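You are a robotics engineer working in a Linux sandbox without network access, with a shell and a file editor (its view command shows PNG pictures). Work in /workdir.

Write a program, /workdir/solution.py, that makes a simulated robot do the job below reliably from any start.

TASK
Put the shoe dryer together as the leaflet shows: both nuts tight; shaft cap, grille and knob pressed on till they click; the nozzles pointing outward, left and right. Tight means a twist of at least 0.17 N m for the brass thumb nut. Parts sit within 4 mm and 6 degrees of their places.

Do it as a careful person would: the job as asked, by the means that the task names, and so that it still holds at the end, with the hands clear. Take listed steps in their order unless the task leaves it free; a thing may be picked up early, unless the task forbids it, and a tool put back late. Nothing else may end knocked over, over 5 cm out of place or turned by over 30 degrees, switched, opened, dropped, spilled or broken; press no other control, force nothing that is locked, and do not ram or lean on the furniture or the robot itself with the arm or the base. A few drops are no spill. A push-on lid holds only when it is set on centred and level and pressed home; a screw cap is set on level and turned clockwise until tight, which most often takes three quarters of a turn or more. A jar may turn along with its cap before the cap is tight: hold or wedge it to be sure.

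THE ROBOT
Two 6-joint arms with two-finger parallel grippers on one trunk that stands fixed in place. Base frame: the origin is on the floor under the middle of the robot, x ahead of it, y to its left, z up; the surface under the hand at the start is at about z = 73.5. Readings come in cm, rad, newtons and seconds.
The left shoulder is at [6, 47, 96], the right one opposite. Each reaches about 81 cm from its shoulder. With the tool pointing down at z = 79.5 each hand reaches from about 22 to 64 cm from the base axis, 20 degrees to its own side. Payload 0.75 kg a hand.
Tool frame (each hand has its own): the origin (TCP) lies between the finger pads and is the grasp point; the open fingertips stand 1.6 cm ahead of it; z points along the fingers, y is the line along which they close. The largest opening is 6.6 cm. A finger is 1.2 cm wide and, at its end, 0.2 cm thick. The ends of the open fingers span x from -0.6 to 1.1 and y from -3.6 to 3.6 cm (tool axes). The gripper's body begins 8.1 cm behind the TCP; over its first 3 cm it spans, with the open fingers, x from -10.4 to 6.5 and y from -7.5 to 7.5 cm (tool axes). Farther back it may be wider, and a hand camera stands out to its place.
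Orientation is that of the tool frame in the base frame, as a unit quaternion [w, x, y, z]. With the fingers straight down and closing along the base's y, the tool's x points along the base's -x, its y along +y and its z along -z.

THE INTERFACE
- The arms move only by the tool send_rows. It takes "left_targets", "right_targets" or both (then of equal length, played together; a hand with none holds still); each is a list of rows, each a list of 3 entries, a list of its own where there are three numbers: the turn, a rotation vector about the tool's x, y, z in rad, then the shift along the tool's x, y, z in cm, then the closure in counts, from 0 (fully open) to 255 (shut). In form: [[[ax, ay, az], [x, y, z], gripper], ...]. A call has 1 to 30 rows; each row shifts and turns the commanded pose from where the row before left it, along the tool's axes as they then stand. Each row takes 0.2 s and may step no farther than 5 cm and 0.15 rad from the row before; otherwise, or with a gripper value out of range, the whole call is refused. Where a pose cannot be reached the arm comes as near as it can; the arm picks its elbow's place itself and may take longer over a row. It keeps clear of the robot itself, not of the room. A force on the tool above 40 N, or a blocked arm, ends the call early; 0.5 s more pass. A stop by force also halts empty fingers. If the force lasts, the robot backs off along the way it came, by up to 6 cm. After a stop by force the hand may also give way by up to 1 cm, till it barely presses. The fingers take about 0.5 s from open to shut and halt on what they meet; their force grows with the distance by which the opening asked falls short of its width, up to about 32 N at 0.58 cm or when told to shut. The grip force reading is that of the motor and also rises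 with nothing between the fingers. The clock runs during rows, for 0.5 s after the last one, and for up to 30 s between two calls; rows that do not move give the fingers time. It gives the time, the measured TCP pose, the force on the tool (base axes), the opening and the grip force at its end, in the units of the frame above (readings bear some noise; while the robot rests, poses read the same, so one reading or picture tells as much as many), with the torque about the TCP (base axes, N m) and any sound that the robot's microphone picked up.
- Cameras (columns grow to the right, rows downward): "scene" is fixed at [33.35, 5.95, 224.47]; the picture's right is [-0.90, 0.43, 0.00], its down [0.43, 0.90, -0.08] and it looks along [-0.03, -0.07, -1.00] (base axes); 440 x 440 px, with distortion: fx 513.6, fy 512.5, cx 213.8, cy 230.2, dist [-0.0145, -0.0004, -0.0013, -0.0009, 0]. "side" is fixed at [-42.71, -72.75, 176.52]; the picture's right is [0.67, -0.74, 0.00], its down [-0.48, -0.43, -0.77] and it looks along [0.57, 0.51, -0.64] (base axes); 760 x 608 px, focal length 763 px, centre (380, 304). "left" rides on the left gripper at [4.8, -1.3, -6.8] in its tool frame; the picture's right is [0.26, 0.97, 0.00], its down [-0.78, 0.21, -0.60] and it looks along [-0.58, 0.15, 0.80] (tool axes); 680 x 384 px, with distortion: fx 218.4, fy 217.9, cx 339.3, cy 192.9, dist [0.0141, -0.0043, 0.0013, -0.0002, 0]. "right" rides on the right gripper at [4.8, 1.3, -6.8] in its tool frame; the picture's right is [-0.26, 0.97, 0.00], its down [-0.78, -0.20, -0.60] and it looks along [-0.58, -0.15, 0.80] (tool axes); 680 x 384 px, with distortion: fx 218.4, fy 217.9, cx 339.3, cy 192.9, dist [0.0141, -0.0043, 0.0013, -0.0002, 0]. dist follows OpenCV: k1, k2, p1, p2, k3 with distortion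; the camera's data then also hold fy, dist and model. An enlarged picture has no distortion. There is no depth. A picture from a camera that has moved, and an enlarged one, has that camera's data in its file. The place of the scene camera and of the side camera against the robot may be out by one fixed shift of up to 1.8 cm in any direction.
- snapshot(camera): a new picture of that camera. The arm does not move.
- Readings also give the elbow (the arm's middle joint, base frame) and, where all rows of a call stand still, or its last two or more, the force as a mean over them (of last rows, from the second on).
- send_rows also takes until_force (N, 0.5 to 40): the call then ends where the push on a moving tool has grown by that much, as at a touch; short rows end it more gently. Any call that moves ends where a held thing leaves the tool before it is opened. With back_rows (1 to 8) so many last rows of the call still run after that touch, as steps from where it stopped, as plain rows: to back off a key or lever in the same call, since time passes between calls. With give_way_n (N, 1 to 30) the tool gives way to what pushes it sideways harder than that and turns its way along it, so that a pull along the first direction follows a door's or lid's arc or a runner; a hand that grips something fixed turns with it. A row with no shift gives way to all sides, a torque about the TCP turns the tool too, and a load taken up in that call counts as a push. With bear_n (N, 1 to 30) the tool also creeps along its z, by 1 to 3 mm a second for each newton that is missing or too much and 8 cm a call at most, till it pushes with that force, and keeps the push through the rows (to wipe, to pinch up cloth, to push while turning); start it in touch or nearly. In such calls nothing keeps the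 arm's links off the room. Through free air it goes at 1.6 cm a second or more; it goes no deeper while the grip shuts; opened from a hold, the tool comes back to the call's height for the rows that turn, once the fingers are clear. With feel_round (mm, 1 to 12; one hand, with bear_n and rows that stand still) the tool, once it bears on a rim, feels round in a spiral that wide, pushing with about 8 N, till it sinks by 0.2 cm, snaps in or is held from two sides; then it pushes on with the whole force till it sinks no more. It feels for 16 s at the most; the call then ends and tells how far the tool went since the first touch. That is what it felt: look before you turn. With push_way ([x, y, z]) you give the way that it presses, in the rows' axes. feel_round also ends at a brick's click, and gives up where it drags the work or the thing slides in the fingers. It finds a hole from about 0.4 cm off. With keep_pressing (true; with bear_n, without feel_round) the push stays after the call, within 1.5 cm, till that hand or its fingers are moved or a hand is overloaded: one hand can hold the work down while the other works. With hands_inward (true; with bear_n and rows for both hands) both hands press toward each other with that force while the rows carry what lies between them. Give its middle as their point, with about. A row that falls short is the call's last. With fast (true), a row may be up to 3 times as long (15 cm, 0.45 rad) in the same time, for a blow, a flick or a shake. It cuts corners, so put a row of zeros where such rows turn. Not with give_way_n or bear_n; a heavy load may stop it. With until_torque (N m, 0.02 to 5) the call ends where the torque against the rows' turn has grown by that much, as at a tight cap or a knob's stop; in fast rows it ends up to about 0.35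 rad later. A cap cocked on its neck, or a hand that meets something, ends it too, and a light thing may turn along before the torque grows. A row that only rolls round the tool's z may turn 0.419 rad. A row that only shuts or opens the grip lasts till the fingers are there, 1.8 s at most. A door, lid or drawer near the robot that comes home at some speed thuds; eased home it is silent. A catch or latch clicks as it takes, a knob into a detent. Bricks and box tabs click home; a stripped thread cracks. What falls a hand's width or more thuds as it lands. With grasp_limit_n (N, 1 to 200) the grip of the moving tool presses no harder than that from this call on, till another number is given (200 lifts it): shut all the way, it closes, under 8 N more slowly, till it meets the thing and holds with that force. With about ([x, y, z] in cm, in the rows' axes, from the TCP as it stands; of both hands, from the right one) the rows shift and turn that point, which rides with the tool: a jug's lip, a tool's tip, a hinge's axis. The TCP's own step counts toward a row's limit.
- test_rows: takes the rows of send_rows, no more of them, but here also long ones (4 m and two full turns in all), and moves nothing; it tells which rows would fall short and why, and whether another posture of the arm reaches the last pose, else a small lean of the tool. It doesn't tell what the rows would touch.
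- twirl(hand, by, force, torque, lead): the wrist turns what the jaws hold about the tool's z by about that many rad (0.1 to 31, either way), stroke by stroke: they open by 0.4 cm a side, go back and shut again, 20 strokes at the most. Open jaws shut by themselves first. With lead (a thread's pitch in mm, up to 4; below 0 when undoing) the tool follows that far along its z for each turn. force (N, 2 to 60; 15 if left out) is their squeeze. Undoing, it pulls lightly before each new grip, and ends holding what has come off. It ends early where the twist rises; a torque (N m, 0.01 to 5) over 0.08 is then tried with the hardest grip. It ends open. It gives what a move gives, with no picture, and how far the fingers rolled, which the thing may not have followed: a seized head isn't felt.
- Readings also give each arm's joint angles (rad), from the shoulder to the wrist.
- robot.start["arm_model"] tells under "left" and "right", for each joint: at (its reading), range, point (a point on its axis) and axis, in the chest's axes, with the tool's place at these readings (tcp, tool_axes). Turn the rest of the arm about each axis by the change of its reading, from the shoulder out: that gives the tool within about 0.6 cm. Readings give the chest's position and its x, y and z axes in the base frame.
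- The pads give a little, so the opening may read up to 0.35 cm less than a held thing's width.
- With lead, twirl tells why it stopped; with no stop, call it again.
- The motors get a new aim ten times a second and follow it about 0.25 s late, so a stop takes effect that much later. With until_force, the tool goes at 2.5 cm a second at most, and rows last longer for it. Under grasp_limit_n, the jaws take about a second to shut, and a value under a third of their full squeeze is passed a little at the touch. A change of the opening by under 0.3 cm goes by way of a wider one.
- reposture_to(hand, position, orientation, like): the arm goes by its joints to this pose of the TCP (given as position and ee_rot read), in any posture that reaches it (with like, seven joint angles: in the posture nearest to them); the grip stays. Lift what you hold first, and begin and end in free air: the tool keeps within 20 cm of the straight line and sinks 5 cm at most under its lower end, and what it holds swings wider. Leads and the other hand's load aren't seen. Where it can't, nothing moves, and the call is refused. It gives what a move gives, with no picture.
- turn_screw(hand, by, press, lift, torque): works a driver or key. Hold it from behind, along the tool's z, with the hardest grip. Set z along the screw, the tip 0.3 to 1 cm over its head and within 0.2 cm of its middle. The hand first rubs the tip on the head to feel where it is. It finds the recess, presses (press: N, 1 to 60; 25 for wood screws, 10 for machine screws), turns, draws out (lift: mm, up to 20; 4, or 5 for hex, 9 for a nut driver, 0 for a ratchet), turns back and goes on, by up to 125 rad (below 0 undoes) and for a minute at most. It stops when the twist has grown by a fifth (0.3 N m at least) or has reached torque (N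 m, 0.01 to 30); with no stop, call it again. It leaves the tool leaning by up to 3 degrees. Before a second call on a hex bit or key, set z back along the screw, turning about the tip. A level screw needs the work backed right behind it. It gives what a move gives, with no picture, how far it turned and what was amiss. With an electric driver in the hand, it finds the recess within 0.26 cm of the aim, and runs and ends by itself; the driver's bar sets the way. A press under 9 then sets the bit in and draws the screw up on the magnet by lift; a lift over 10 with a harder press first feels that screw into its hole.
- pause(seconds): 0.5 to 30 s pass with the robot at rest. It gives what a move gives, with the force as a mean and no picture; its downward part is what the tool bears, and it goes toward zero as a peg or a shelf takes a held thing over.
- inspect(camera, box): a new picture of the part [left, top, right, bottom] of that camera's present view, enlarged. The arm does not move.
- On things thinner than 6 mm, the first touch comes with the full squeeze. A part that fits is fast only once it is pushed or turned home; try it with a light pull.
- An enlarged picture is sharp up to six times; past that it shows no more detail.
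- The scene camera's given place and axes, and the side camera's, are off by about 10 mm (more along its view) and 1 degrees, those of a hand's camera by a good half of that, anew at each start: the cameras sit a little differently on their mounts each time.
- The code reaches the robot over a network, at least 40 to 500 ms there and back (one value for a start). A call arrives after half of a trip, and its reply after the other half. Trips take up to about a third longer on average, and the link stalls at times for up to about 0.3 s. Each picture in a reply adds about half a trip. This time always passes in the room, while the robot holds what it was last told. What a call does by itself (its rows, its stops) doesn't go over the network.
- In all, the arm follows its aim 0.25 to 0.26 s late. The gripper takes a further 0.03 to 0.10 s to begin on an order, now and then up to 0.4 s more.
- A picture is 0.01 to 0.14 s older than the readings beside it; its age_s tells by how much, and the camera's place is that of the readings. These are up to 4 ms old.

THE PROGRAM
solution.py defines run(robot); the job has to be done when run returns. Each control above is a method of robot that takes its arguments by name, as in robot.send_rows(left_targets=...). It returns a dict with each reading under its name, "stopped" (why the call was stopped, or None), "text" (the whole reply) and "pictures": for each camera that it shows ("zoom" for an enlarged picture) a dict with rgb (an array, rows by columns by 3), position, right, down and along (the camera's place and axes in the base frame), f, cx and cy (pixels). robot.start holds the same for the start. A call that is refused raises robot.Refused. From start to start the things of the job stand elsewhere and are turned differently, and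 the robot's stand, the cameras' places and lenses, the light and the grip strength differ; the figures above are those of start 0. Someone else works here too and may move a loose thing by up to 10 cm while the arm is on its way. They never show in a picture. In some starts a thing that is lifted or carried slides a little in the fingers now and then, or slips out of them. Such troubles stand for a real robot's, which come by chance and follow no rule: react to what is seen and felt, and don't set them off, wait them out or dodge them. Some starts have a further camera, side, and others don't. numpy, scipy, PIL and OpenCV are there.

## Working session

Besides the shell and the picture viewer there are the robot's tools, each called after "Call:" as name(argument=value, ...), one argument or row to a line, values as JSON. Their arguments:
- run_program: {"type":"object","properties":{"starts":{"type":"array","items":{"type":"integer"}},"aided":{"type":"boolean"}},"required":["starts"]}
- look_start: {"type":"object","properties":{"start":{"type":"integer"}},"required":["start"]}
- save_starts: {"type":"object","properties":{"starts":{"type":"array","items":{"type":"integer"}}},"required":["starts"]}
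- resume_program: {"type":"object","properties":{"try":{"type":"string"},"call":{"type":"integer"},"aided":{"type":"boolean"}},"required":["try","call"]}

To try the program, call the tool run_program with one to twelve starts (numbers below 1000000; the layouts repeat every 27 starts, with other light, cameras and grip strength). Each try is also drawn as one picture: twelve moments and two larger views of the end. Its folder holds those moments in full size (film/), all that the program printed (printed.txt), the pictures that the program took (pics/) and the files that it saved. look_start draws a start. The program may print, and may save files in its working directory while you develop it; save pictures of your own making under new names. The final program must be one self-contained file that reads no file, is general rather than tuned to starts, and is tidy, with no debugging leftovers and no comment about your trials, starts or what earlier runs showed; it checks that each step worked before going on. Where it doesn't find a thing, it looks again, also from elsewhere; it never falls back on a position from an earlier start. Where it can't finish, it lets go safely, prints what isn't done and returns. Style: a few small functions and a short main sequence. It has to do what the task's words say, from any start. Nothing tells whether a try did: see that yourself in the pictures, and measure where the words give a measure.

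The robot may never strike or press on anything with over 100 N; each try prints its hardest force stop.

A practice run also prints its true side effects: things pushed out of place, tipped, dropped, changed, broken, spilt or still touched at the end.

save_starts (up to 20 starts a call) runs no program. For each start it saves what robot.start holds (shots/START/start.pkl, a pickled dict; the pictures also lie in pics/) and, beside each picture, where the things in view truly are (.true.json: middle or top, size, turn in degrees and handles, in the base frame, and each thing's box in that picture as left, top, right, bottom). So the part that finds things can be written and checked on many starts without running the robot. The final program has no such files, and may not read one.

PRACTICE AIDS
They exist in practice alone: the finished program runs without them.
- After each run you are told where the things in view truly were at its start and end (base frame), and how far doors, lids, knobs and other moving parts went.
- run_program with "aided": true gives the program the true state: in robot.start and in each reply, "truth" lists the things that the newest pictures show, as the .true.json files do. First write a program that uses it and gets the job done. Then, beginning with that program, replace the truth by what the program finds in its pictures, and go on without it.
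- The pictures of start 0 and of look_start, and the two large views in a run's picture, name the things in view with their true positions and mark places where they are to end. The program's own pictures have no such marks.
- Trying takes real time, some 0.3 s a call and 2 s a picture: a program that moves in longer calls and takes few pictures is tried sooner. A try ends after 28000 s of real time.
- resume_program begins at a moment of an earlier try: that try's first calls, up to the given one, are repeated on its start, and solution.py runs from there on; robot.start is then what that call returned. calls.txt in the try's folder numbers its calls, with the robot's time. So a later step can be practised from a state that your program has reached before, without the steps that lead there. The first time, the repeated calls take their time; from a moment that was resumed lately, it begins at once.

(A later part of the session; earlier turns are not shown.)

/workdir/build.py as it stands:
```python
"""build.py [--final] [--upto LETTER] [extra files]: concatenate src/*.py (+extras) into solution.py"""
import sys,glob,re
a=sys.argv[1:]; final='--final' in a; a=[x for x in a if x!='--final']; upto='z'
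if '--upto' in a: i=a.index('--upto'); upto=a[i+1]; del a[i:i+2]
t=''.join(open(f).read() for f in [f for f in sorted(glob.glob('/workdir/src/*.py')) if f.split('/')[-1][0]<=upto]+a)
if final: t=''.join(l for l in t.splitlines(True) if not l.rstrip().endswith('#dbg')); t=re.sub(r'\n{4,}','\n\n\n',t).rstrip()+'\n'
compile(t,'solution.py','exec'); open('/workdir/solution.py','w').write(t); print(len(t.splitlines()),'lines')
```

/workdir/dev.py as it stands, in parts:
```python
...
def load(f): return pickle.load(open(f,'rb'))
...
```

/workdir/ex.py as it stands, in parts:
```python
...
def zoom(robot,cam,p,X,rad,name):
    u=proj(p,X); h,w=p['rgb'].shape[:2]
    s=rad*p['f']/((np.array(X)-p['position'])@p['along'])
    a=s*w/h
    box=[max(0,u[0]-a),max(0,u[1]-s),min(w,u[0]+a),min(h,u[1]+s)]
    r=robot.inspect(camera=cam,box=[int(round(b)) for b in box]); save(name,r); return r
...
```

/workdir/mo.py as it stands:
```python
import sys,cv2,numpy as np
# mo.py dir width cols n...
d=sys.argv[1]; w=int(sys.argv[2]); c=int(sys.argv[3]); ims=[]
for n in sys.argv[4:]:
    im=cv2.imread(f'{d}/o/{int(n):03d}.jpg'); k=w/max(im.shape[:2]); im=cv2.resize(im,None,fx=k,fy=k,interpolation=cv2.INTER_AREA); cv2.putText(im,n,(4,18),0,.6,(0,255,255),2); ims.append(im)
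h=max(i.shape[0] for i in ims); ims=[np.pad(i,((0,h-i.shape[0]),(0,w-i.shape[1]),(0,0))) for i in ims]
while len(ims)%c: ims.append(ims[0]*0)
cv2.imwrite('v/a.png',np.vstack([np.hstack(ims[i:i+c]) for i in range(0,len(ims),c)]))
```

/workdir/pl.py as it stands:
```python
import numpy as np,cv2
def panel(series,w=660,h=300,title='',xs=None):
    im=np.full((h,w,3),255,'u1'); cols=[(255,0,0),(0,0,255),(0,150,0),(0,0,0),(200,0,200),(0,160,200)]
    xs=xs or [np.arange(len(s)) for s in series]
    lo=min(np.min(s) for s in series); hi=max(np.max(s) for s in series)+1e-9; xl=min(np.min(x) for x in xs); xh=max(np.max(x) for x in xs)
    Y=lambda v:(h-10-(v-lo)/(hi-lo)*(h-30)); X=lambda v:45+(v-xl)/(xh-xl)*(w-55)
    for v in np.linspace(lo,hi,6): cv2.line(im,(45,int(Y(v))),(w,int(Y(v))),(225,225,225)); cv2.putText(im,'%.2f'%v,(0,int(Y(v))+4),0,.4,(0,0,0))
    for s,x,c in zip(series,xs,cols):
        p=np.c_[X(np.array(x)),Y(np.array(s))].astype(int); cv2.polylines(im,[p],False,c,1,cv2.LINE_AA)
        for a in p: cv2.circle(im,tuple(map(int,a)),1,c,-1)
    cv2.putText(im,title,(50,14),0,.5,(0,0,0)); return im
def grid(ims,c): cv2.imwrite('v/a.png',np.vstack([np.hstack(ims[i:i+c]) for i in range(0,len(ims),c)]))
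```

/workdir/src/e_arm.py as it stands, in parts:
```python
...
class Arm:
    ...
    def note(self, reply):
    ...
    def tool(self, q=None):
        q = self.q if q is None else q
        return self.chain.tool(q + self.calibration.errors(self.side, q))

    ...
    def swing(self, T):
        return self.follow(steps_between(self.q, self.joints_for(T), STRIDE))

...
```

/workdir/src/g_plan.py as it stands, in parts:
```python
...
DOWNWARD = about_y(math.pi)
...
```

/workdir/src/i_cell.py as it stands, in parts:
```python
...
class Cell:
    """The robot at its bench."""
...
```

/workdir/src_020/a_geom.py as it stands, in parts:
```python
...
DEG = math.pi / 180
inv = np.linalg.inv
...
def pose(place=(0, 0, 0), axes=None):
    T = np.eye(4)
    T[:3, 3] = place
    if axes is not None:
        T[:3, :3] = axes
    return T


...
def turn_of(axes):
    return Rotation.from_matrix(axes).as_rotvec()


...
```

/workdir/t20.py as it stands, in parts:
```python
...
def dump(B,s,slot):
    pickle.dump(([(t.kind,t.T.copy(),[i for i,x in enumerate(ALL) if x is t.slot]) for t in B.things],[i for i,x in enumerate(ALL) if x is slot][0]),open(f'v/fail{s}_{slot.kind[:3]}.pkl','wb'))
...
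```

```bash
cd /workdir; cat > exp/e9.py <<'EOF'
@logged
def run(robot):
    cell=Cell(robot); A=cell.arms
    A['right'].swing(pose((36,-38,98),DOWNWARD)); A['left'].swing(pose((38,0,98),DOWNWARD))
    cmd={s:A[s].q+A[s].lag for s in A}; rec=[]
    def go(tag,steps,**kw):
        rows={}
        for s in A:
            rows[s+'_targets']=[]
            for d in steps:
                st=inv(A[s].chain.tool(cmd[s]))@A[s].chain.tool(cmd[s]+d); cmd[s]=cmd[s]+d
                rows[s+'_targets'].append([turn_of(st[:3,:3]).tolist(),st[:3,3].tolist(),0])
        r=robot.send_rows(**rows,**kw)
        for s in A: A[s].note(r)
        rec.append((tag,r['clock'],[cmd[s].copy() for s in A],[A[s].q.copy() for s in A],[A[s].force for s in A],[r[s+'_moment'] for s in A]))
    one=np.ones(6)*DEG; w=np.array([.5,1.5,1,1,1,1])
    for sg,n in ((1,45),(-1,60)):
        for k in range(n): go('fine',[sg*0.05*one*w])
    for k in range(4): go('rest',[0*one])
    for sg,n in ((1,18),(-1,18)):
        for k in range(n): go('mid',[sg*0.2*one*w])
    for k in range(3): go('rest',[0*one])
    for sg,n in ((1,18),(-1,18)):
        for k in range(n): go('slow',[sg*0.05*one*w]*4)
    band=np.array([.13,1.3,.4,.25,.3,.2])*DEG; rng=np.random.default_rng(0)
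    for k in range(24):
        d=rng.normal(0,.3,6)*DEG; amps=[(1.35-0.07*i)*(-1)**(i//1) for i in range(9)]
        aims=[d+band*a for a in amps for _ in (0,1)]+[d]; go('dither',list(np.diff([0*d]+aims,axis=0)))
    pickle.dump(rec,open('rec.pkl','wb'))
EOF
python build.py exp/common.py exp/e9.py
```

```text
2283 lines
```

Call:
run_program(
  starts=[31,47],
  aided=true,
)

```text
start 31: the program ran to its end; ended at 280 s after 210 calls; force stops 0; side effects: none; picture: runs/023_start31/film.png
truly, at the start (base frame, cm): dryer housing middle [39.2, -9.2, 77.5], turned 177.0 degrees; yellow fan wheel middle [20.2, 11.9, 74.6], turned -35.0 degrees; blue filter middle [31.8, 35.6, 76.5], turned -11.0 degrees; green charcoal pot middle [29.5, 19.9, 75.6], turned 97.0 degrees; blue filter middle [31.0, 31.3, 76.5], turned -11.0 degrees; green charcoal pot middle [25.8, 3.9, 75.6], turned -8.0 degrees; dryer lid middle [48.0, 17.5, 74.8], turned 82.0 degrees; long air tube middle [52.6, -31.3, 80.6], turned 72.0 degrees; orange nozzle middle [36.6, -22.4, 77.1], turned -26.0 degrees; long air tube middle [58.7, -25.6, 80.6], turned 166.0 degrees; orange nozzle middle [36.4, -31.1, 77.1], turned 34.0 degrees; short air tube middle [68.0, -45.9, 77.6], turned 96.0 degrees; orange nozzle middle [55.3, -40.7, 77.1], turned 159.0 degrees; short air tube middle [27.8, -32.6, 77.6], turned -144.0 degrees; orange nozzle middle [37.4, -42.7, 77.1], turned 124.0 degrees; red shaft cap middle [34.8, 11.6, 74.2], turned -166.0 degrees
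truly, at the end (base frame, cm): dryer housing middle [39.2, -9.2, 77.5], turned 177.0 degrees; yellow fan wheel middle [20.2, 11.9, 74.6], turned -35.0 degrees; blue filter middle [31.8, 35.6, 76.5], turned -11.0 degrees; green charcoal pot middle [29.5, 19.9, 75.6], turned 97.0 degrees; blue filter middle [31.0, 31.3, 76.5], turned -11.0 degrees; green charcoal pot middle [25.8, 3.9, 75.6], turned -8.0 degrees; dryer lid middle [48.0, 17.5, 74.8], turned 82.0 degrees; long air tube middle [52.6, -31.3, 80.6], turned 72.0 degrees; orange nozzle middle [36.6, -22.4, 77.1], turned -26.0 degrees; long air tube middle [58.7, -25.6, 80.6], turned 166.0 degrees; orange nozzle middle [36.4, -31.1, 77.1], turned 34.0 degrees; short air tube middle [68.0, -45.9, 77.6], turned 96.0 degrees; orange nozzle middle [55.3, -40.7, 77.1], turned 159.0 degrees; short air tube middle [27.8, -32.6, 77.6], turned -144.0 degrees; orange nozzle middle [37.4, -42.7, 77.1], turned 124.0 degrees; red shaft cap middle [34.8, 11.6, 74.2], turned -166.0 degrees

start 47: the program ran to its end; ended at 293 s after 210 calls; force stops 0; side effects: none; picture: runs/023_start47/film.png
truly, at the start (base frame, cm): dryer housing middle [43.4, 2.9, 77.5], turned -94.0 degrees; yellow fan wheel middle [27.1, 9.1, 74.6], turned 108.0 degrees; blue filter middle [30.8, 41.9, 76.5], turned -21.0 degrees; green charcoal pot middle [29.6, 19.9, 75.6], turned -119.0 degrees; blue filter middle [29.2, 37.8, 76.5], turned -21.0 degrees; green charcoal pot middle [58.5, 8.2, 75.6], turned 9.0 degrees; dryer lid middle [46.1, 33.0, 74.8], turned -83.0 degrees; long air tube middle [72.6, -24.1, 80.6], turned 107.0 degrees; orange nozzle middle [42.1, -18.0, 77.9], turned 180.0 degrees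; long air tube middle [64.2, -36.8, 80.6], turned -18.0 degrees; orange nozzle middle [62.0, -20.9, 77.1], turned 119.0 degrees; short air tube middle [26.1, -18.6, 77.6], turned 72.0 degrees; orange nozzle middle [52.0, -36.7, 77.1], turned -15.0 degrees; short air tube middle [56.6, -6.9, 77.6], turned -64.0 degrees; orange nozzle middle [41.4, -45.0, 77.1], turned 7.0 degrees; red shaft cap middle [29.6, -8.3, 74.2], turned 17.0 degrees
truly, at the end (base frame, cm): dryer housing middle [43.4, 2.9, 77.5], turned -94.0 degrees; yellow fan wheel middle [27.1, 9.1, 74.6], turned 108.0 degrees; blue filter middle [30.8, 41.9, 76.5], turned -21.0 degrees; green charcoal pot middle [29.6, 19.9, 75.6], turned -119.0 degrees; blue filter middle [29.2, 37.8, 76.5], turned -21.0 degrees; green charcoal pot middle [58.5, 8.2, 75.6], turned 9.0 degrees; dryer lid middle [46.1, 33.0, 74.8], turned -83.0 degrees; long air tube middle [72.6, -24.1, 80.6], turned 107.0 degrees; orange nozzle middle [42.1, -18.0, 77.9], turned 180.0 degrees; long air tube middle [64.2, -36.8, 80.6], turned -18.0 degrees; orange nozzle middle [62.0, -20.9, 77.1], turned 119.0 degrees; short air tube middle [26.1, -18.6, 77.6], turned 72.0 degrees; orange nozzle middle [52.0, -36.7, 77.1], turned -15.0 degrees; short air tube middle [56.6, -6.9, 77.6], turned -64.0 degrees; orange nozzle middle [41.4, -45.0, 77.1], turned 7.0 degrees; red shaft cap middle [29.6, -8.3, 74.2], turned 17.0 degrees
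```

```bash
cd /workdir; rm -f v/a.png; cat > t25.py <<'EOF'
import pickle,sys,numpy as np
from pl import *
np.set_printoptions(precision=2,suppress=True,linewidth=200)
ims=[]
for s in (31,47):
    r=pickle.load(open(f'runs/023_start{s}/rec.pkl','rb'))
    c=np.degrees([x[2] for x in r]); q=np.degrees([x[3] for x in r]); tag=np.array([x[0] for x in r])
    if s==31:
        for j in range(6): ims.append(panel([c[:,0,j]-c[0,0,j],q[:,0,j]-c[0,0,j],q[:,1,j]-c[0,1,j]],title=f'j{j} cmd blue, left red, right green'))
    else:
        for j in (1,2): ims.append(panel([c[:,0,j]-c[0,0,j],q[:,0,j]-c[0,0,j],q[:,1,j]-c[0,1,j]],title=f'47 j{j} cmd blue, left red, right green'))
    d=(q-c)[tag=='dither'][1:]
    print(s,'dither std',d.std(0))
grid(ims,2)
EOF
python t25.py
```

```text
31 dither std [[0.09 1.06 1.97 0.11 1.08 0.16]
 [0.14 0.18 0.17 0.12 0.14 0.21]]
47 dither std [[0.04 0.93 1.86 0.09 0.98 0.12]
 [0.07 0.09 0.07 0.11 0.11 0.15]]
```

View /workdir/v/a.png

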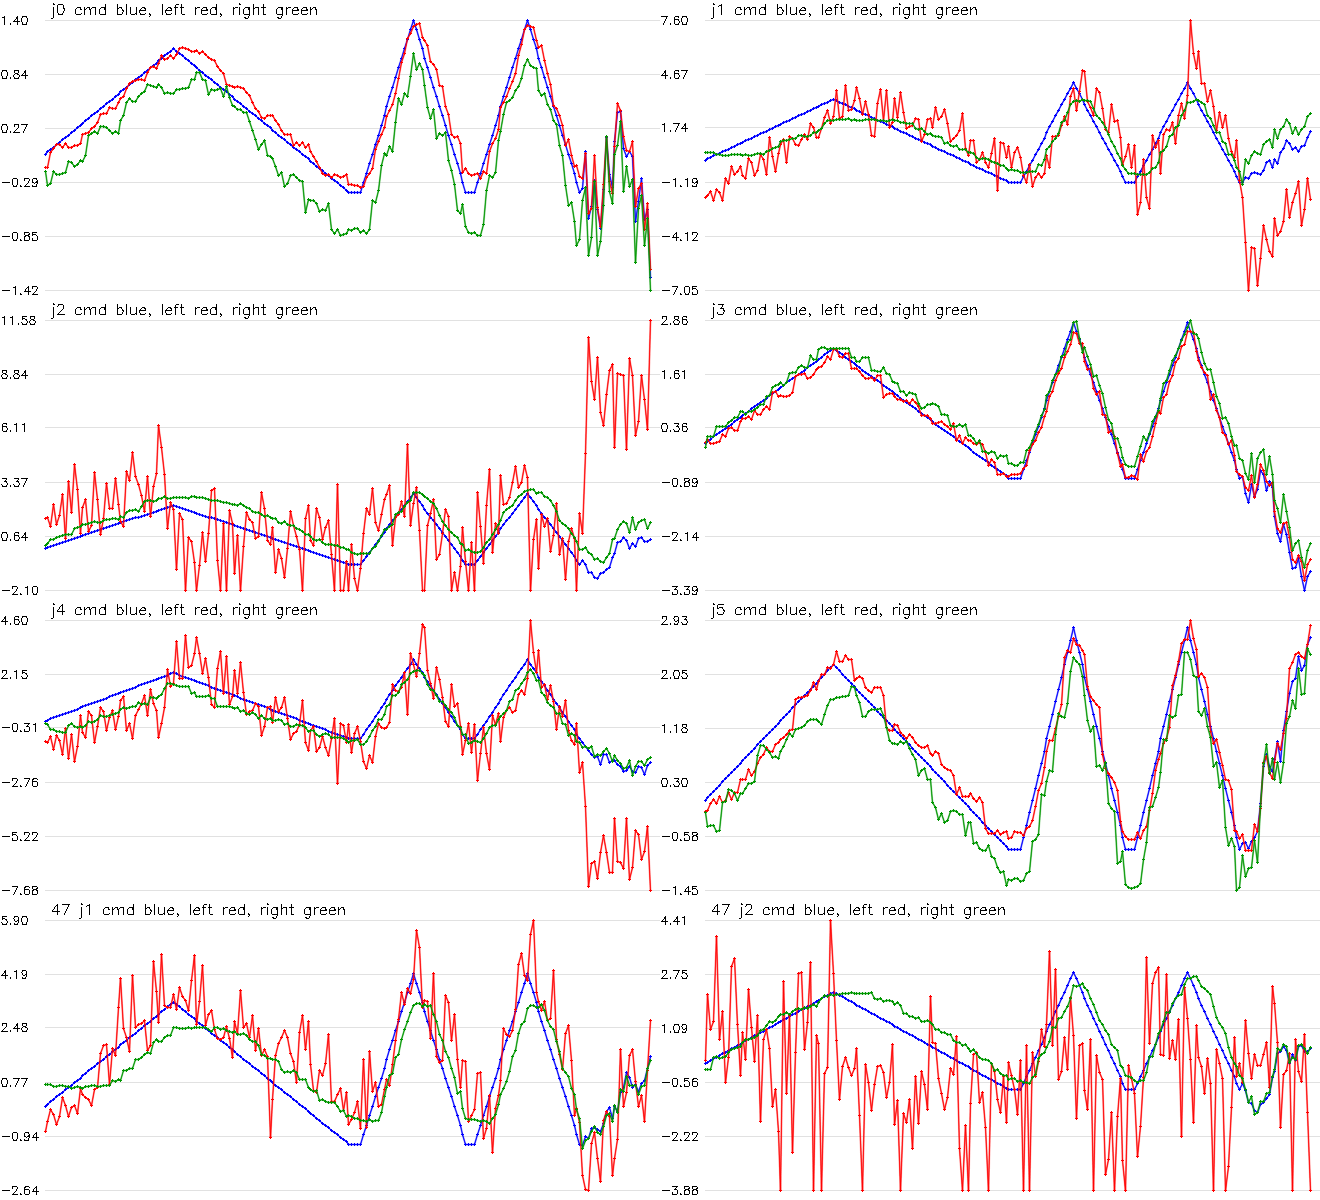

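```bash
cd /workdir; cat > exp/e9.py <<'EOF'
@logged
def run(robot):
    cell=Cell(robot); A=cell.arms
    A['right'].swing(pose((36,-38,96),DOWNWARD)); A['left'].swing(pose((36,4,90),DOWNWARD))
    cmd={s:A[s].q+A[s].lag for s in A}; rec=[]
    def go(tag,steps,pic=False,**kw):
        rows={}
        for s in A:
            rows[s+'_targets']=[]
            for d in steps:
                st=inv(A[s].chain.tool(cmd[s]))@A[s].chain.tool(cmd[s]+d); cmd[s]=cmd[s]+d
                rows[s+'_targets'].append([turn_of(st[:3,:3]).tolist(),st[:3,3].tolist(),0])
        r=robot.send_rows(**rows,**kw)
        for s in A: A[s].note(r)
        p=robot.inspect(camera='left',box=[200,40,480,198])['pictures']['zoom'] if pic else None
        rec.append((tag,r['clock'],[cmd[s].copy() for s in A],[A[s].q.copy() for s in A],{k:v for k,v in r.items() if k!='pictures'},p))
    one=np.ones(6)*DEG; w=np.array([.5,1.5,1,1,1,1])
    for k in range(20): go('fine',[0.05*one*w],True)
    for k in range(4): go('rest',[0*one],True)
    for k in range(20): go('spin',[0.1*one*np.eye(6)[5]],True)
    for k in range(30): go('fine',[0.05*one*w])
    for k in range(50): go('fine',[-0.05*one*w])
    pickle.dump((robot.start['arm_model'],rec),open('rec.pkl','wb'))
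EOF
python build.py exp/common.py exp/e9.py
```

```text
2277 lines
```

Call:
run_program(
  starts=[47],
)

```text
start 47: the program ran to its end; ended at 118 s after 170 calls; force stops 0; side effects: none; picture: runs/024_start47/film.png
truly, at the start (base frame, cm): dryer housing middle [43.4, 2.9, 77.5], turned -94.0 degrees; yellow fan wheel middle [27.1, 9.1, 74.6], turned 108.0 degrees; blue filter middle [30.8, 41.9, 76.5], turned -21.0 degrees; green charcoal pot middle [29.6, 19.9, 75.6], turned -119.0 degrees; blue filter middle [29.2, 37.8, 76.5], turned -21.0 degrees; green charcoal pot middle [58.5, 8.2, 75.6], turned 9.0 degrees; dryer lid middle [46.1, 33.0, 74.8], turned -83.0 degrees; long air tube middle [72.6, -24.1, 80.6], turned 107.0 degrees; orange nozzle middle [42.1, -18.0, 77.9], turned 180.0 degrees; long air tube middle [64.2, -36.8, 80.6], turned -18.0 degrees; orange nozzle middle [62.0, -20.9, 77.1], turned 119.0 degrees; short air tube middle [26.1, -18.6, 77.6], turned 72.0 degrees; orange nozzle middle [52.0, -36.7, 77.1], turned -15.0 degrees; short air tube middle [56.6, -6.9, 77.6], turned -64.0 degrees; orange nozzle middle [41.4, -45.0, 77.1], turned 7.0 degrees; red shaft cap middle [29.6, -8.3, 74.2], turned 17.0 degrees
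truly, at the end (base frame, cm): dryer housing middle [43.4, 2.9, 77.5], turned -94.0 degrees; yellow fan wheel middle [27.1, 9.1, 74.6], turned 108.0 degrees; blue filter middle [30.8, 41.9, 76.5], turned -21.0 degrees; green charcoal pot middle [29.6, 19.9, 75.6], turned -119.0 degrees; blue filter middle [29.2, 37.8, 76.5], turned -21.0 degrees; green charcoal pot middle [58.5, 8.2, 75.6], turned 9.0 degrees; dryer lid middle [46.1, 33.0, 74.8], turned -83.0 degrees; long air tube middle [72.6, -24.1, 80.6], turned 107.0 degrees; orange nozzle middle [42.1, -18.0, 77.9], turned 180.0 degrees; long air tube middle [64.2, -36.8, 80.6], turned -18.0 degrees; orange nozzle middle [62.0, -20.9, 77.1], turned 119.0 degrees; short air tube middle [26.1, -18.6, 77.6], turned 72.0 degrees; orange nozzle middle [52.0, -36.7, 77.1], turned -15.0 degrees; short air tube middle [56.6, -6.9, 77.6], turned -64.0 degrees; orange nozzle middle [41.4, -45.0, 77.1], turned 7.0 degrees; red shaft cap middle [29.6, -8.3, 74.2], turned 17.0 degrees
```

```bash
cd /workdir; rm -f v/a.png; cat > t25.py <<'EOF'
import pickle,sys,numpy as np,cv2
from pl import *
np.set_printoptions(precision=3,suppress=True,linewidth=200)
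model,r=pickle.load(open(f'runs/024_start47/rec.pkl','rb'))
print(r[0][4]['text']); print({k:v for k,v in r[0][4].items() if 'left' in k}); print({k:v for k,v in r[0][5].items() if k!='rgb'})
c=np.degrees([x[2] for x in r]); q=np.degrees([x[3] for x in r]); ja=np.degrees([x[4]['left_joint angles'] for x in r])
ims=[]
for j,k in enumerate((0,1,3,4,5,6)):
    a=ja[:,k]-ja[0,k]; a*=np.sign(np.corrcoef(a,q[:,0,j])[0,1])
    ims.append(panel([c[:,0,j]-c[0,0,j],q[:,0,j]-q[0,0,j],a],title=f'j{j} cmd blue, from pose red, joint reading green',h=260))
g=[cv2.cvtColor(x[5]['rgb'],cv2.COLOR_RGB2GRAY).astype('f4') for x in r[:44]]
sh=np.cumsum([cv2.phaseCorrelate(a.copy(),b.copy(),cv2.createHanningWindow(a.shape[::-1],cv2.CV_32F))[0] for a,b in zip(g,g[1:])],0)
P=[x[5] for x in r[:44]]; p=P[0]; pt=np.array(p['position']); d=np.array(p['along'])+(340-p['cx'])/p['f']*np.array(p['right'])+(192-p['cy'])/p['f']*np.array(p['down']); pt=pt+d*(75-pt[2])/d[2]
pr=np.array([[p['f']*((pt-p['position'])@p[a])/((pt-p['position'])@p['along']) for a in('right','down')] for p in P]); pr=pr[1:]-pr[0]
for k in (0,1): ims.append(panel([sh[:,k],pr[:,k]],title='image shift blue, predicted from given camera red',h=260))
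grid(ims,2)
EOF
python t25.py
```

```text
clock: 5.4
left_position: [36.01, 4.09, 89.38]
left_ee_rot: [-0.004, 0.002, 1.0, 0.003]
left_contact_force: [0.7, -1.7, 1.0]
left_moment: [0.11, 0.05, 0.0]
left_grip_width: 6.61
left_grasp_force: 0.0
left_joint angles: [0.96, 0.668, 0.0, 1.121, 0.003, 1.361, 0.955]
left_elbow: [19.23, 27.87, 115.94]
right_position: [35.96, -38.0, 95.93]
right_ee_rot: [-0.004, 0.001, 1.0, 0.004]
right_contact_force: [3.5, 2.1, 0.4]
right_moment: [-0.05, 0.07, 0.01]
right_grip_width: 6.61
right_grasp_force: 0.0
right_joint angles: [0.286, -0.087, 0.0, 2.016, 0.01, 1.22, 0.283]
right_elbow: [9.08, -45.8, 126.35]
left joints allow a turn about the tool's z of: [4.014, -2.094]
right joints allow a turn about the tool's z of: [2.793, -3.316]
chest position: [-0.01, -0.02, 96.0]
chest axes: [[1.0, 0.0, 0.0], [0.0, 1.0, 0.0], [0.0, 0.0, 1.0]]
{'left_position': [36.01, 4.09, 89.38], 'left_ee_rot': [-0.004, 0.002, 1.0, 0.003], 'left_contact_force': [0.7, -1.7, 1.0], 'left_moment': [0.11, 0.05, 0.0], 'left_grip_width': 6.61, 'left_grasp_force': 0.0, 'left_joint angles': [0.96, 0.668, 0.0, 1.121, 0.003, 1.361, 0.955], 'left_elbow': [19.23, 27.87, 115.94], "left joints allow a turn about the tool's z of": [4.014, -2.094]}
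{'position': array([31.3 ,  2.72, 96.13]), 'right': array([-0.253,  0.968,  0.008]), 'down': array([0.78 , 0.199, 0.593]), 'along': array([ 0.573,  0.156, -0.805]), 'f': 532.5, 'cx': 338.1, 'cy': 372.4, 'age_s': 0.035}
```

View /workdir/v/a.png

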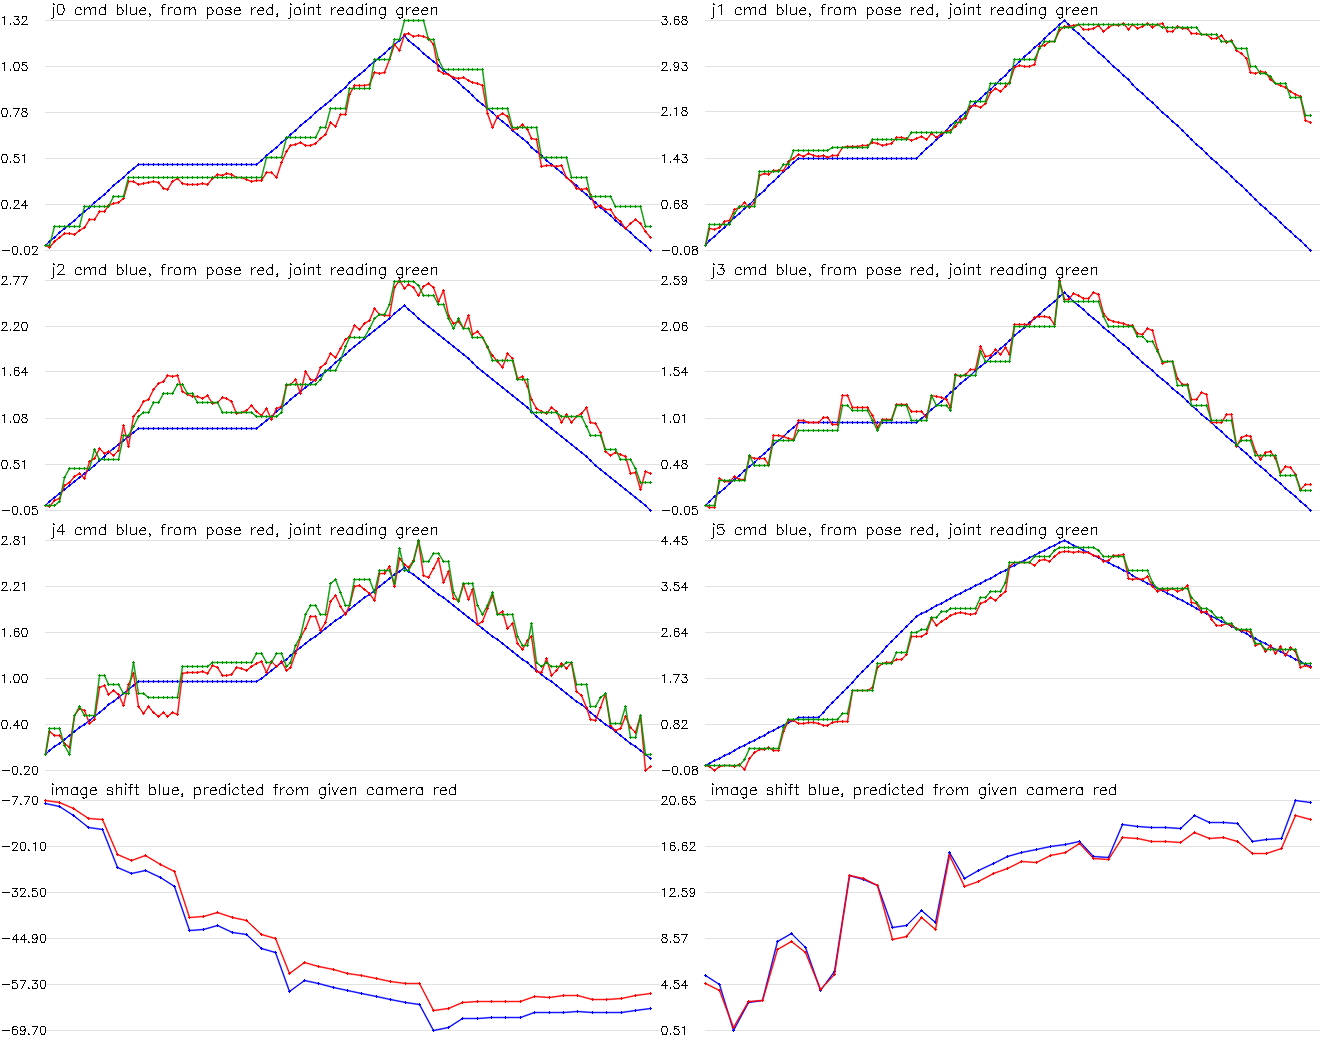

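```bash
cd /workdir; rm -f v/a.png; ls runs/022_start47/pics | grep png | sed -n '60,100p' | tr '\n' ' '; python - <<'EOF'
import cv2,glob,numpy as np
def find(run,o):
    ref=cv2.resize(cv2.imread(f'{run}/o/{o:03d}.jpg'),(68,38),interpolation=cv2.INTER_AREA).astype(float); best=[]
    for f in sorted(glob.glob(run+'/pics/*zoom.png'))[:130]:
        im=cv2.imread(f); im=cv2.resize((255*(im/255.)**.7),(68,38),interpolation=cv2.INTER_AREA); best.append((abs(im-ref).mean(),f))
    return min(best)[1]
ims=[]
for run,o in (('runs/022_start47',39),('runs/022_start47',40),('runs/022_start47',44),('runs/022_start31',94)):
    f=find(run,o); print(f); im=cv2.imread(f); ims.append(cv2.resize(im[:, 170:510],None,fx=1.95,fy=1.95,interpolation=cv2.INTER_CUBIC)[:700])
cv2.imwrite('v/a.png',np.vstack([np.hstack(ims[:2]),np.hstack(ims[2:])]))
EOF
```

```text
190_zoom.png 197_zoom.png 200_zoom.png 201_zoom.png 204_zoom.png 217_zoom.png 221_zoom.png 222_zoom.png 226_zoom.png 227_zoom.png 228_zoom.png 229_zoom.png 230_zoom.png 231_zoom.png 232_zoom.png 233_zoom.png 234_zoom.png 238_zoom.png 240_zoom.png 242_zoom.png 244_zoom.png 251_zoom.png 253_zoom.png 254_zoom.png 257_zoom.png 279_zoom.png 284_zoom.png 285_zoom.png 288_zoom.png 289_zoom.png 290_zoom.png 291_zoom.png 292_zoom.png 293_zoom.png 294_zoom.png 295_zoom.png 296_zoom.png 300_zoom.png 302_zoom.png 308_zoom.png 310_zoom.png runs/022_start47/pics/190_zoom.png
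runs/022_start47/pics/197_zoom.png
runs/022_start47/pics/204_zoom.png
runs/022_start31/pics/334_zoom.png
```

View /workdir/v/a.png

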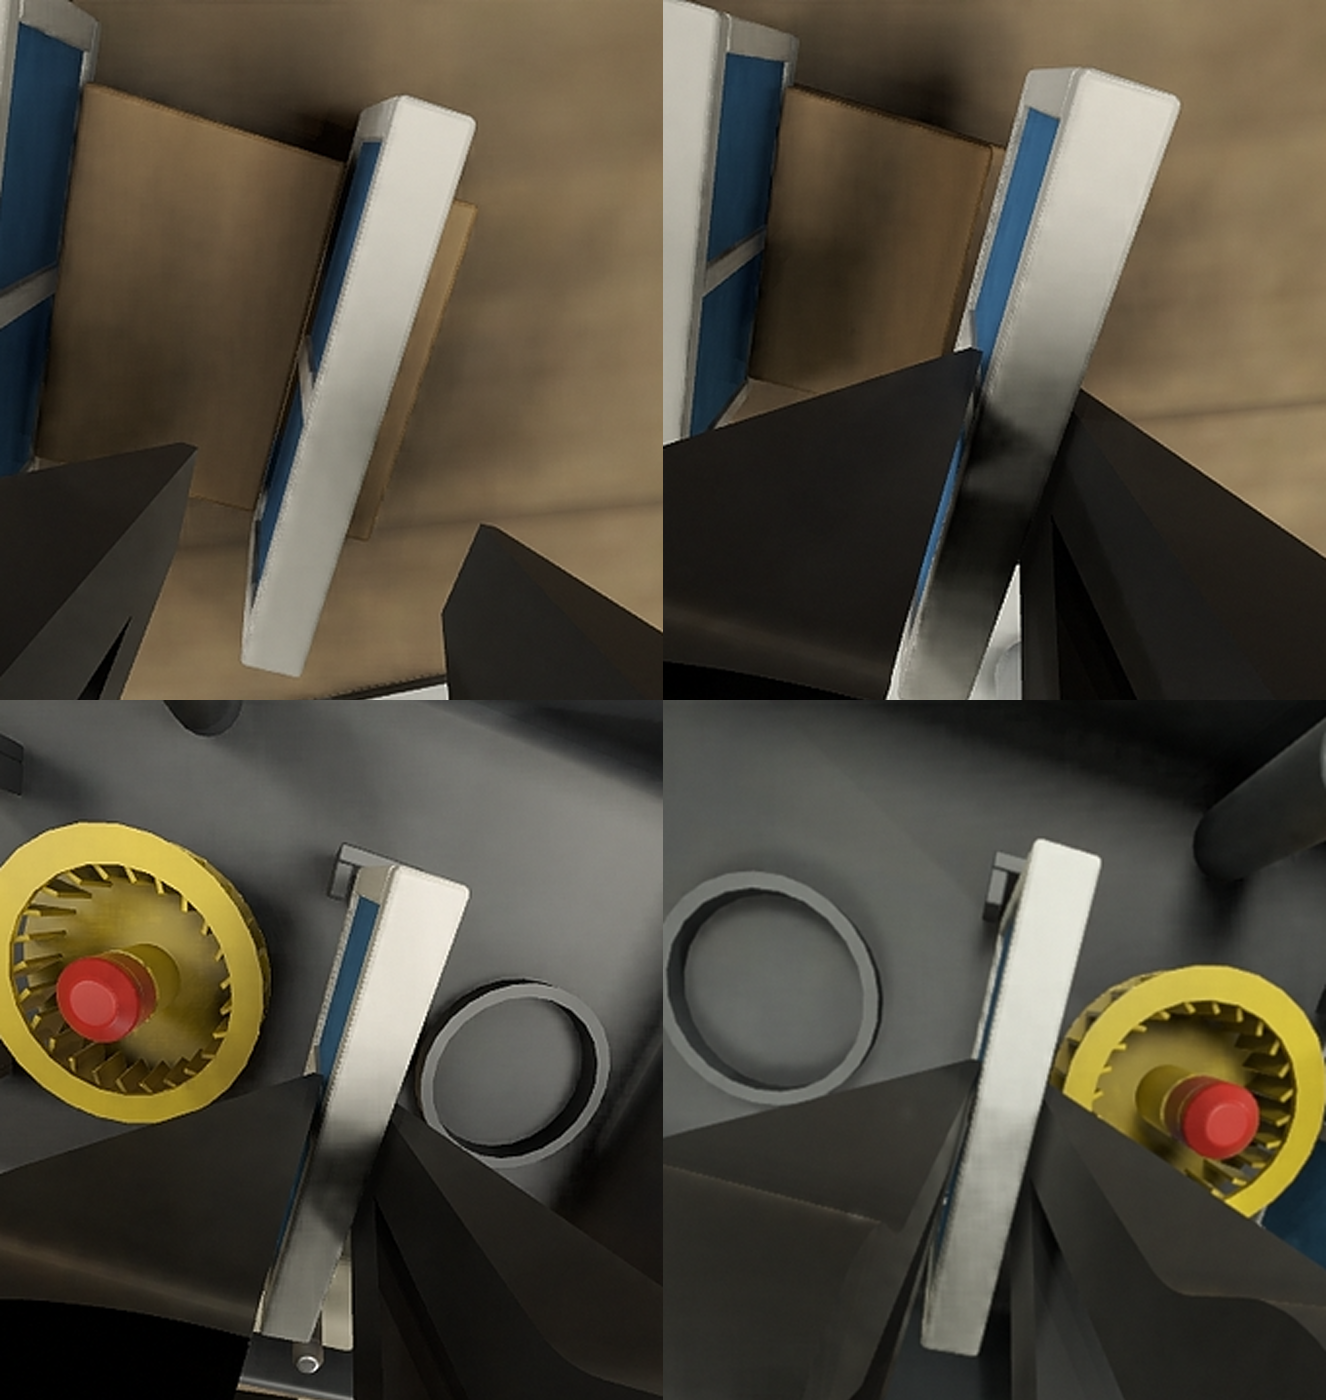

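```bash
cd /workdir; c(){ grep -v "found\|AUDIT" | cut -c1-125 | sed -e ':a;N;$!ba;s/\n     \[o/ [o/g'; }; awk '/== done knob/{f=1} /== done long/{f=0} f' runs/022_start35/log.txt | c | head -24; echo ...; awk '/== done nozzle call 931/{f=1} /== done nozzle call 1126/{f=0} f' runs/022_start35/log.txt | c | awk '!/^      / || NR%3==0' | head -100
```

```text
== done knob call 657 cpu 142 wall 1574
MOVE long tube right True 2.6 [ 34.44 -22.14  79.2 ] [-0.04  0.37 -0.93] [39.47  6.72 80.1 ]
  travel right [ 34.9  -26.51  91.08] risk 1.6 48
  track long tube 0.57 282 [-0.13  0.06 -0.16] [-0.56 -0.03  8.61] [o160]
  track long tube 0.54 284 [0.07 0.14 0.01] [-0.69 -0.23  0.63] [o161]
   ease 1.37 left 1.36 [-0.3 -1.3  6.7] stopped in row 3 (right hand): the force
Trouble: the fingers do not get round the long tube
  travel right [ 24. -66. 106.] risk 0.8 23
  housing 0.58 732 [-0.01 -0.01 -0.01] [ 0.03 -0.01  0.01] [o162] [o163]
MOVE long tube right True 2.6 [ 34.4  -22.12  79.2 ] [-0.04  0.37 -0.93] [39.47  6.72 80.1 ]
  travel right [ 34.86 -26.49  91.08] risk 0.8 23
  track long tube 0.54 284 [-0.13  0.12 -0.17] [-0.75 -0.07 -1.  ] [o164]
  track long tube 0.54 284 [ 0.06 -0.06 -0.14] [-0.8  -0.11  0.27] [o165]
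   ease 1.51 left 1.54 [-0.6 -1.4  5.6] stopped in row 3 (right hand): the force
Trouble: the fingers do not get round the long tube
  travel right [ 24. -66. 106.] risk 0.8 23
  housing 0.58 732 [-0.01 -0.01 -0.01] [ 0.03 -0.01  0.01] [o166] [o167]
MOVE long tube right True 2.6 [ 34.4  -22.11  79.2 ] [-0.04  0.37 -0.93] [39.47  6.72 80.1 ]
  travel right [ 34.86 -26.48  91.08] risk 0.8 23
  track long tube 0.56 284 [-0.09  0.09 -0.15] [-0.57 -0.02  9.55] [o168]
  track long tube 0.54 284 [-0.    0.03 -0.06] [-0.8   0.04 -0.32] [o169]
   ease 1.44 left 1.5 [-0.5 -0.9  6.2] stopped in row 3 (right hand): the force
Trouble: the fingers do not get round the long tube
  travel right [ 24. -66. 106.] risk 0.8 23
...
== done nozzle call 931 cpu 221 wall 2150
MOVE nozzle right True 7.3 [ 48.74 -38.99  77.58] [ 0.58 -0.23 -0.78] [39.44  6.72 92.  ]
  travel right [ 45.35 -37.62  83.14] risk 1.0 30
  track nozzle 0.7 100 [-0.19  0.4  -0.24] [-0.04  0.03 -3.23] [o231]
  track nozzle 0.72 98 [ 0.04 -0.04 -0.02] [-0.2  -0.5   0.28] [o232]
   ease 1.33 left 0.11 [-3.  -0.1  2.4] None
  at pick [-0.07  0.09  0.01]
  hold 0.74 69 3.28 [ 0.01  0.02 -0.25  0.37  2.48 -0.34] [o233]
  travel right [ 39.35   6.55 100.4 ] risk 0.8 24
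  housing 0.0 0 [0. 0. 0.] [0. 0. 0.] [o234]
  hold 0.75 69 3.28 [-0.08  0.    0.15 -0.3  -1.79  0.29] [o235]
  seat 0.63 163 [ 0.3  -0.05 -0.06] load off [ 0.04 -0.27  4.81  0.47 -1.06 -0.65] [o236]
  hold 0.76 69 3.28 [ 0.01  0.    0.03  0.01 -0.39  0.08] [o237]
  seat 0.62 136 [ 0.2  -0.01 -0.18] load off [-0.02  0.16  3.    0.17 -0.02  0.17] [o238]
      0 [-0.02  0.16] 0.7 [-4.3 -5.3 -1.4] [-0.17  0.02 -0.17]
      3 [0.03 0.12] 0.22 [0.4 1.5 1.6] [-0.22  0.11 -0.11]
      6 [-0.02 -0.03] -0.07 [-1.8 -1.3  3.4] [ 0.13  0.02 -0.12]
      9 [-0.01 -0.04] -0.05 [1.3 3.3 4.1] [ 0.13  0.02 -0.12]
      12 [-0.  0.] -0.05 [2.4 5.4 7.8] [-0.48  0.17  0.28]
      15 [ 0.12 -0.09] -0.01 [-3.9 -6.2  0.2] [ 0.04 -0.15 -0.09]
      18 [0.07 0.23] -0.03 [2.3 3.  7.4] [-0.3   0.14  0.17]
      21 [-0.04 -0.08] -0.06 [2.8 3.5 7.4] [-0.27  0.26 -0.21]
  housing 0.0 0 [0. 0. 0.] [0. 0. 0.] [o239]
  hold 0.75 70 3.28 [-0.02  0.01 -0.   -0.21  0.23  0.22] [o240]
  seat 0.63 161 [ 0.23  0.01 -0.1 ] load off [ 0.18 -0.11  4.92 -0.25  0.09 -0.24] [o241]
  hold 0.75 71 3.28 [ 0.01 -0.    0.03  0.05 -0.45  0.13] [o242]
  seat 0.64 145 [ 0.22  0.08 -0.09] load off [ 0.35  0.08  3.7   1.21 -0.93 -0.17] [o243]
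      0 [0.35 0.08] 1.4 [0.2 1.2 2.1] [-1.21  0.93  0.17]
      3 [-0.25  0.02] 0.41 [-1.9 -3.6 -0.4] [-0.55  0.14 -0.39]
      6 [-0.09  0.01] -0.15 [-3.5 -5.  -0.4] [ 0.05 -0.15  0.02]
      9 [0.07 0.13] -0.15 [-1.4 -3.   1.6] [-0.23  0.11 -0.  ]
      12 [0.03 0.15] -0.15 [2.2 4.7 9.3] [-0.94  0.41 -0.02]
      15 [-0.06 -0.  ] -0.16 [0.6 2.7 8.2] [-0.5   0.37 -0.  ]
      18 [-0.11 -0.19] -0.1 [-2.6 -3.4  4.8] [ 0.35 -0.11 -0.13]
      21 [0.12 0.08] -0.14 [-3.  -4.6  6.7] [-0.23  0.11 -0.01]
      24 [0.15 0.33] -0.17 [ 2.2  2.1 12.2] [-0.65  0.28  0.14]
      27 [-0.14 -0.11] -0.15 [ 1.3  2.4 10.3] [-0.26  0.3  -0.26]
  housing 0.01 7 [-0.01  0.   -0.  ] [ -0.   0. -12.] [o244]
  hold 0.75 70 3.28 [-0.    0.01 -0.02 -0.01  0.1   0.11] [o245]
  seat 0.63 170 [ 0.28  0.04 -0.12] load off [-0.27 -0.43  4.76 -0.85  0.51 -0.03] [o246]
  hold 0.76 71 3.28 [ 0.    0.    0.01  0.08 -0.2   0.11] [o247]
  seat 0.65 150 [ 0.23  0.07 -0.08] load off [ 0.15  0.15  3.88  0.77 -0.65  0.16] [o248]
      2 [0.07 0.04] 0.64 [0.8 2.1 1. ] [-0.71  0.57 -0.12]
      5 [ 0.03 -0.06] 0.18 [-1.4 -2.6  1.2] [-0.23  0.04  0.27]
      8 [-0.02 -0.03] -0.15 [-0.9 -1.7  3. ] [ 0.05  0.04 -0.23]
      11 [0.03 0.04] -0.15 [-0.8 -0.6  3.9] [-0.13  0.1   0.32]
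      14 [-0.    0.09] -0.17 [ 2.9  5.3 11.1] [-0.63  0.15  0.03]
      17 [-0.1  -0.14] -0.13 [-1.2 -0.2  7.7] [-0.07  0.05  0.15]
      20 [-0.04 -0.09] -0.16 [-2.9 -3.1  4.9] [ 0.17 -0.18 -0.22]
      23 [0.14 0.15] -0.16 [-1.3 -1.3  7.2] [-0.09 -0.08 -0.03]
      26 [-0.04  0.08] -0.17 [ 3.   4.4 13. ] [-0.57  0.14  0.32]
      29 [-0.14 -0.25] -0.11 [-0.1  0.5  8.6] [0.05 0.08 0.24]
Trouble: the nozzle does not go in
  travel right [ 58.47 -49.85  79.71] risk 0.9 25
  hold 0.77 69 3.28 [ 0.07 -0.   -0.19  0.45  1.72 -0.53] [o249]
   ease 1.67 left 0.67 [2.3 0.2 2.4] stopped in row 4 (right hand): the force
   ease 0.67 left 0.67 [-0.5  0.  -0.2] stopped in row 1 (right hand): the force
  track nozzle 0.17 129 [ 0.65 -3.37  0.08] [-6.53 -0.05  4.1 ] [o250]
Trouble: the nozzle did not stay where it was put
  travel right [ 24. -66. 106.] risk 1.0 30
  housing 0.82 183 [ 0.03 -0.    0.01] [ 0.01 -0.02  0.01] [o251] [o252]
MOVE nozzle right True 6.2 [ 50.91 -29.79  76.97] [-0.28  0.7  -0.65] [39.44  6.72 92.  ]
  travel right [ 52.44 -33.72  81.62] risk 0.8 22
  track nozzle 0.64 114 [-0.24  0.6  -0.3 ] [ 3.28 -0.3  -2.02] [o253]
  track nozzle 0.62 114 [ 0.03 -0.05 -0.  ] [ 0.11  0.24 -0.01] [o254]
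   ease 1.76 left 0.13 [1.7 0.  1. ] None
  at pick [-0.01  0.11 -0.06]
  hold 0.45 117 3.3 [ 0.44 -0.14  0.24  0.11  3.7   5.58] [o255]
  travel right [38.64  6.17 99.79] risk 1.8 51
  housing 0.81 42 [ 0.02  0.01 -0.01] [-0.05 -0.   -0.14] [o256]
  hold 0.67 117 3.3 [-0.14 -0.06 -0.16 -0.36 -1.63  0.81] [o257]
  seat 0.8 83 [ 0.2  -0.49  0.  ] load off [-0.72  0.3   4.96 -3.06  0.28 -0.92] [o258]
  hold 0.59 117 3.3 [ 0.01  0.1  -0.04 -1.03 -0.3  -0.69] [o259]
  seat 0.67 103 [-0.11  0.04  0.  ] load off [ 0.51 -0.71  2.6  -0.51 -1.26 -0.3 ] [o260]
      1 [ 0.33 -0.59] 0.31 [ 0.1  0.6 -0.7] [-0.07  0.95  0.66]
      4 [0.01 0.  ] 1.16 [-3.1 -4.8 -0.8] [-0.67  0.75  0.28]
      7 [-0.07  0.23] 0.84 [-0.5 -2.   0.2] [-0.74  0.38 -0.19]
      10 [ 0.04 -0.08] 0.3 [0.8 1.3 1.3] [-0.33  0.1  -0.01]
      13 [ 0.13 -0.13] -0.03 [-0.1 -0.7  1.4] [-0.1   0.14  0.37]
      16 [ 0.06 -0.04] -0.17 [-1.1 -3.7  3.1] [0.14 0.37 0.01]
      19 [-0.06  0.21] -0.13 [1.2 1.  3.7] [-0.13  0.   -0.04]
      22 [-0.05  0.02] -0.35 [1.  2.3 8.5] [-0.06  0.26 -0.36]
   ease 2.25 left 2.28 [-1.3 -1.5  3.7] stopped in row 5 (right hand): the force
   press 6 [0.31 0.11 1.95] [-1.3 -1.   6.3] [-0.01  0.27 -1.17  4.73  3.12 -4.44]
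   press 8 [0.27 0.11 1.96] [0.8 0.  5. ] [ 0.08  0.42 -0.82  4.33  3.21 -4.12]
   press 10 [0.26 0.11 1.95] [0.5 2.  8.5] [-0.07  0.76 -0.27  4.82  3.3  -4.5 ]
  hold 0.67 115 3.26 [-0.1  -0.15 -0.21  2.02  1.08 -0.73] [o261]
   in [-0.01  0.09  2.  ]
  housing 0.87 47 [ 0.06  0.   -0.02] [ 0.  0. -0.] [o262]
  hold 0.68 116 3.25 [-0.   -0.05  0.02  0.44  0.21  0.39] [o263]
  seat 0.76 155 [ 0.24  0.01 -0.01] load off [-0.28  0.44  4.37  3.45 -0.06  2.65] [o264]
  hold 0.7 114 3.25 [-0.    0.19 -0.15 -0.99 -1.05 -1.49] [o265]
  seat 0.73 101 [ 0.15  0.25 -0.  ] load off [ 0.48 -0.62  4.07 -0.94 -1.51 -0.31] [o266]
      2 [0.11 0.01] 1.09 [-1.3 -3.8  0.5] [0.56 0.95 0.75]
      5 [-0.14  0.18] 0.42 [0.5 1.1 1.4] [0.04 0.24 0.1 ]
      8 [ 0.04 -0.05] -0.26 [1.4 3.2 1.8] [ 0.01  0.1  -0.3 ]
      11 [ 0.14 -0.18] -0.38 [-0.9 -0.5  1.3] [-0.12  0.1   0.35]
   ease 2.23 left 0.33 [0.3 1.  3.5] None
   ease 0.33 left 0.24 [-0.7 -1.7 -1. ] stopped in row 1 (right hand): the force
  hold 0.71 113 3.25 [ 0.02  0.1  -0.03 -1.64 -1.71 -0.64] [o267]
```

```bash
cd /workdir; rm -f v/a.png; python mo.py runs/022_start35 660 2 161 237 238 250 260 266
```

```text
(no output)
```

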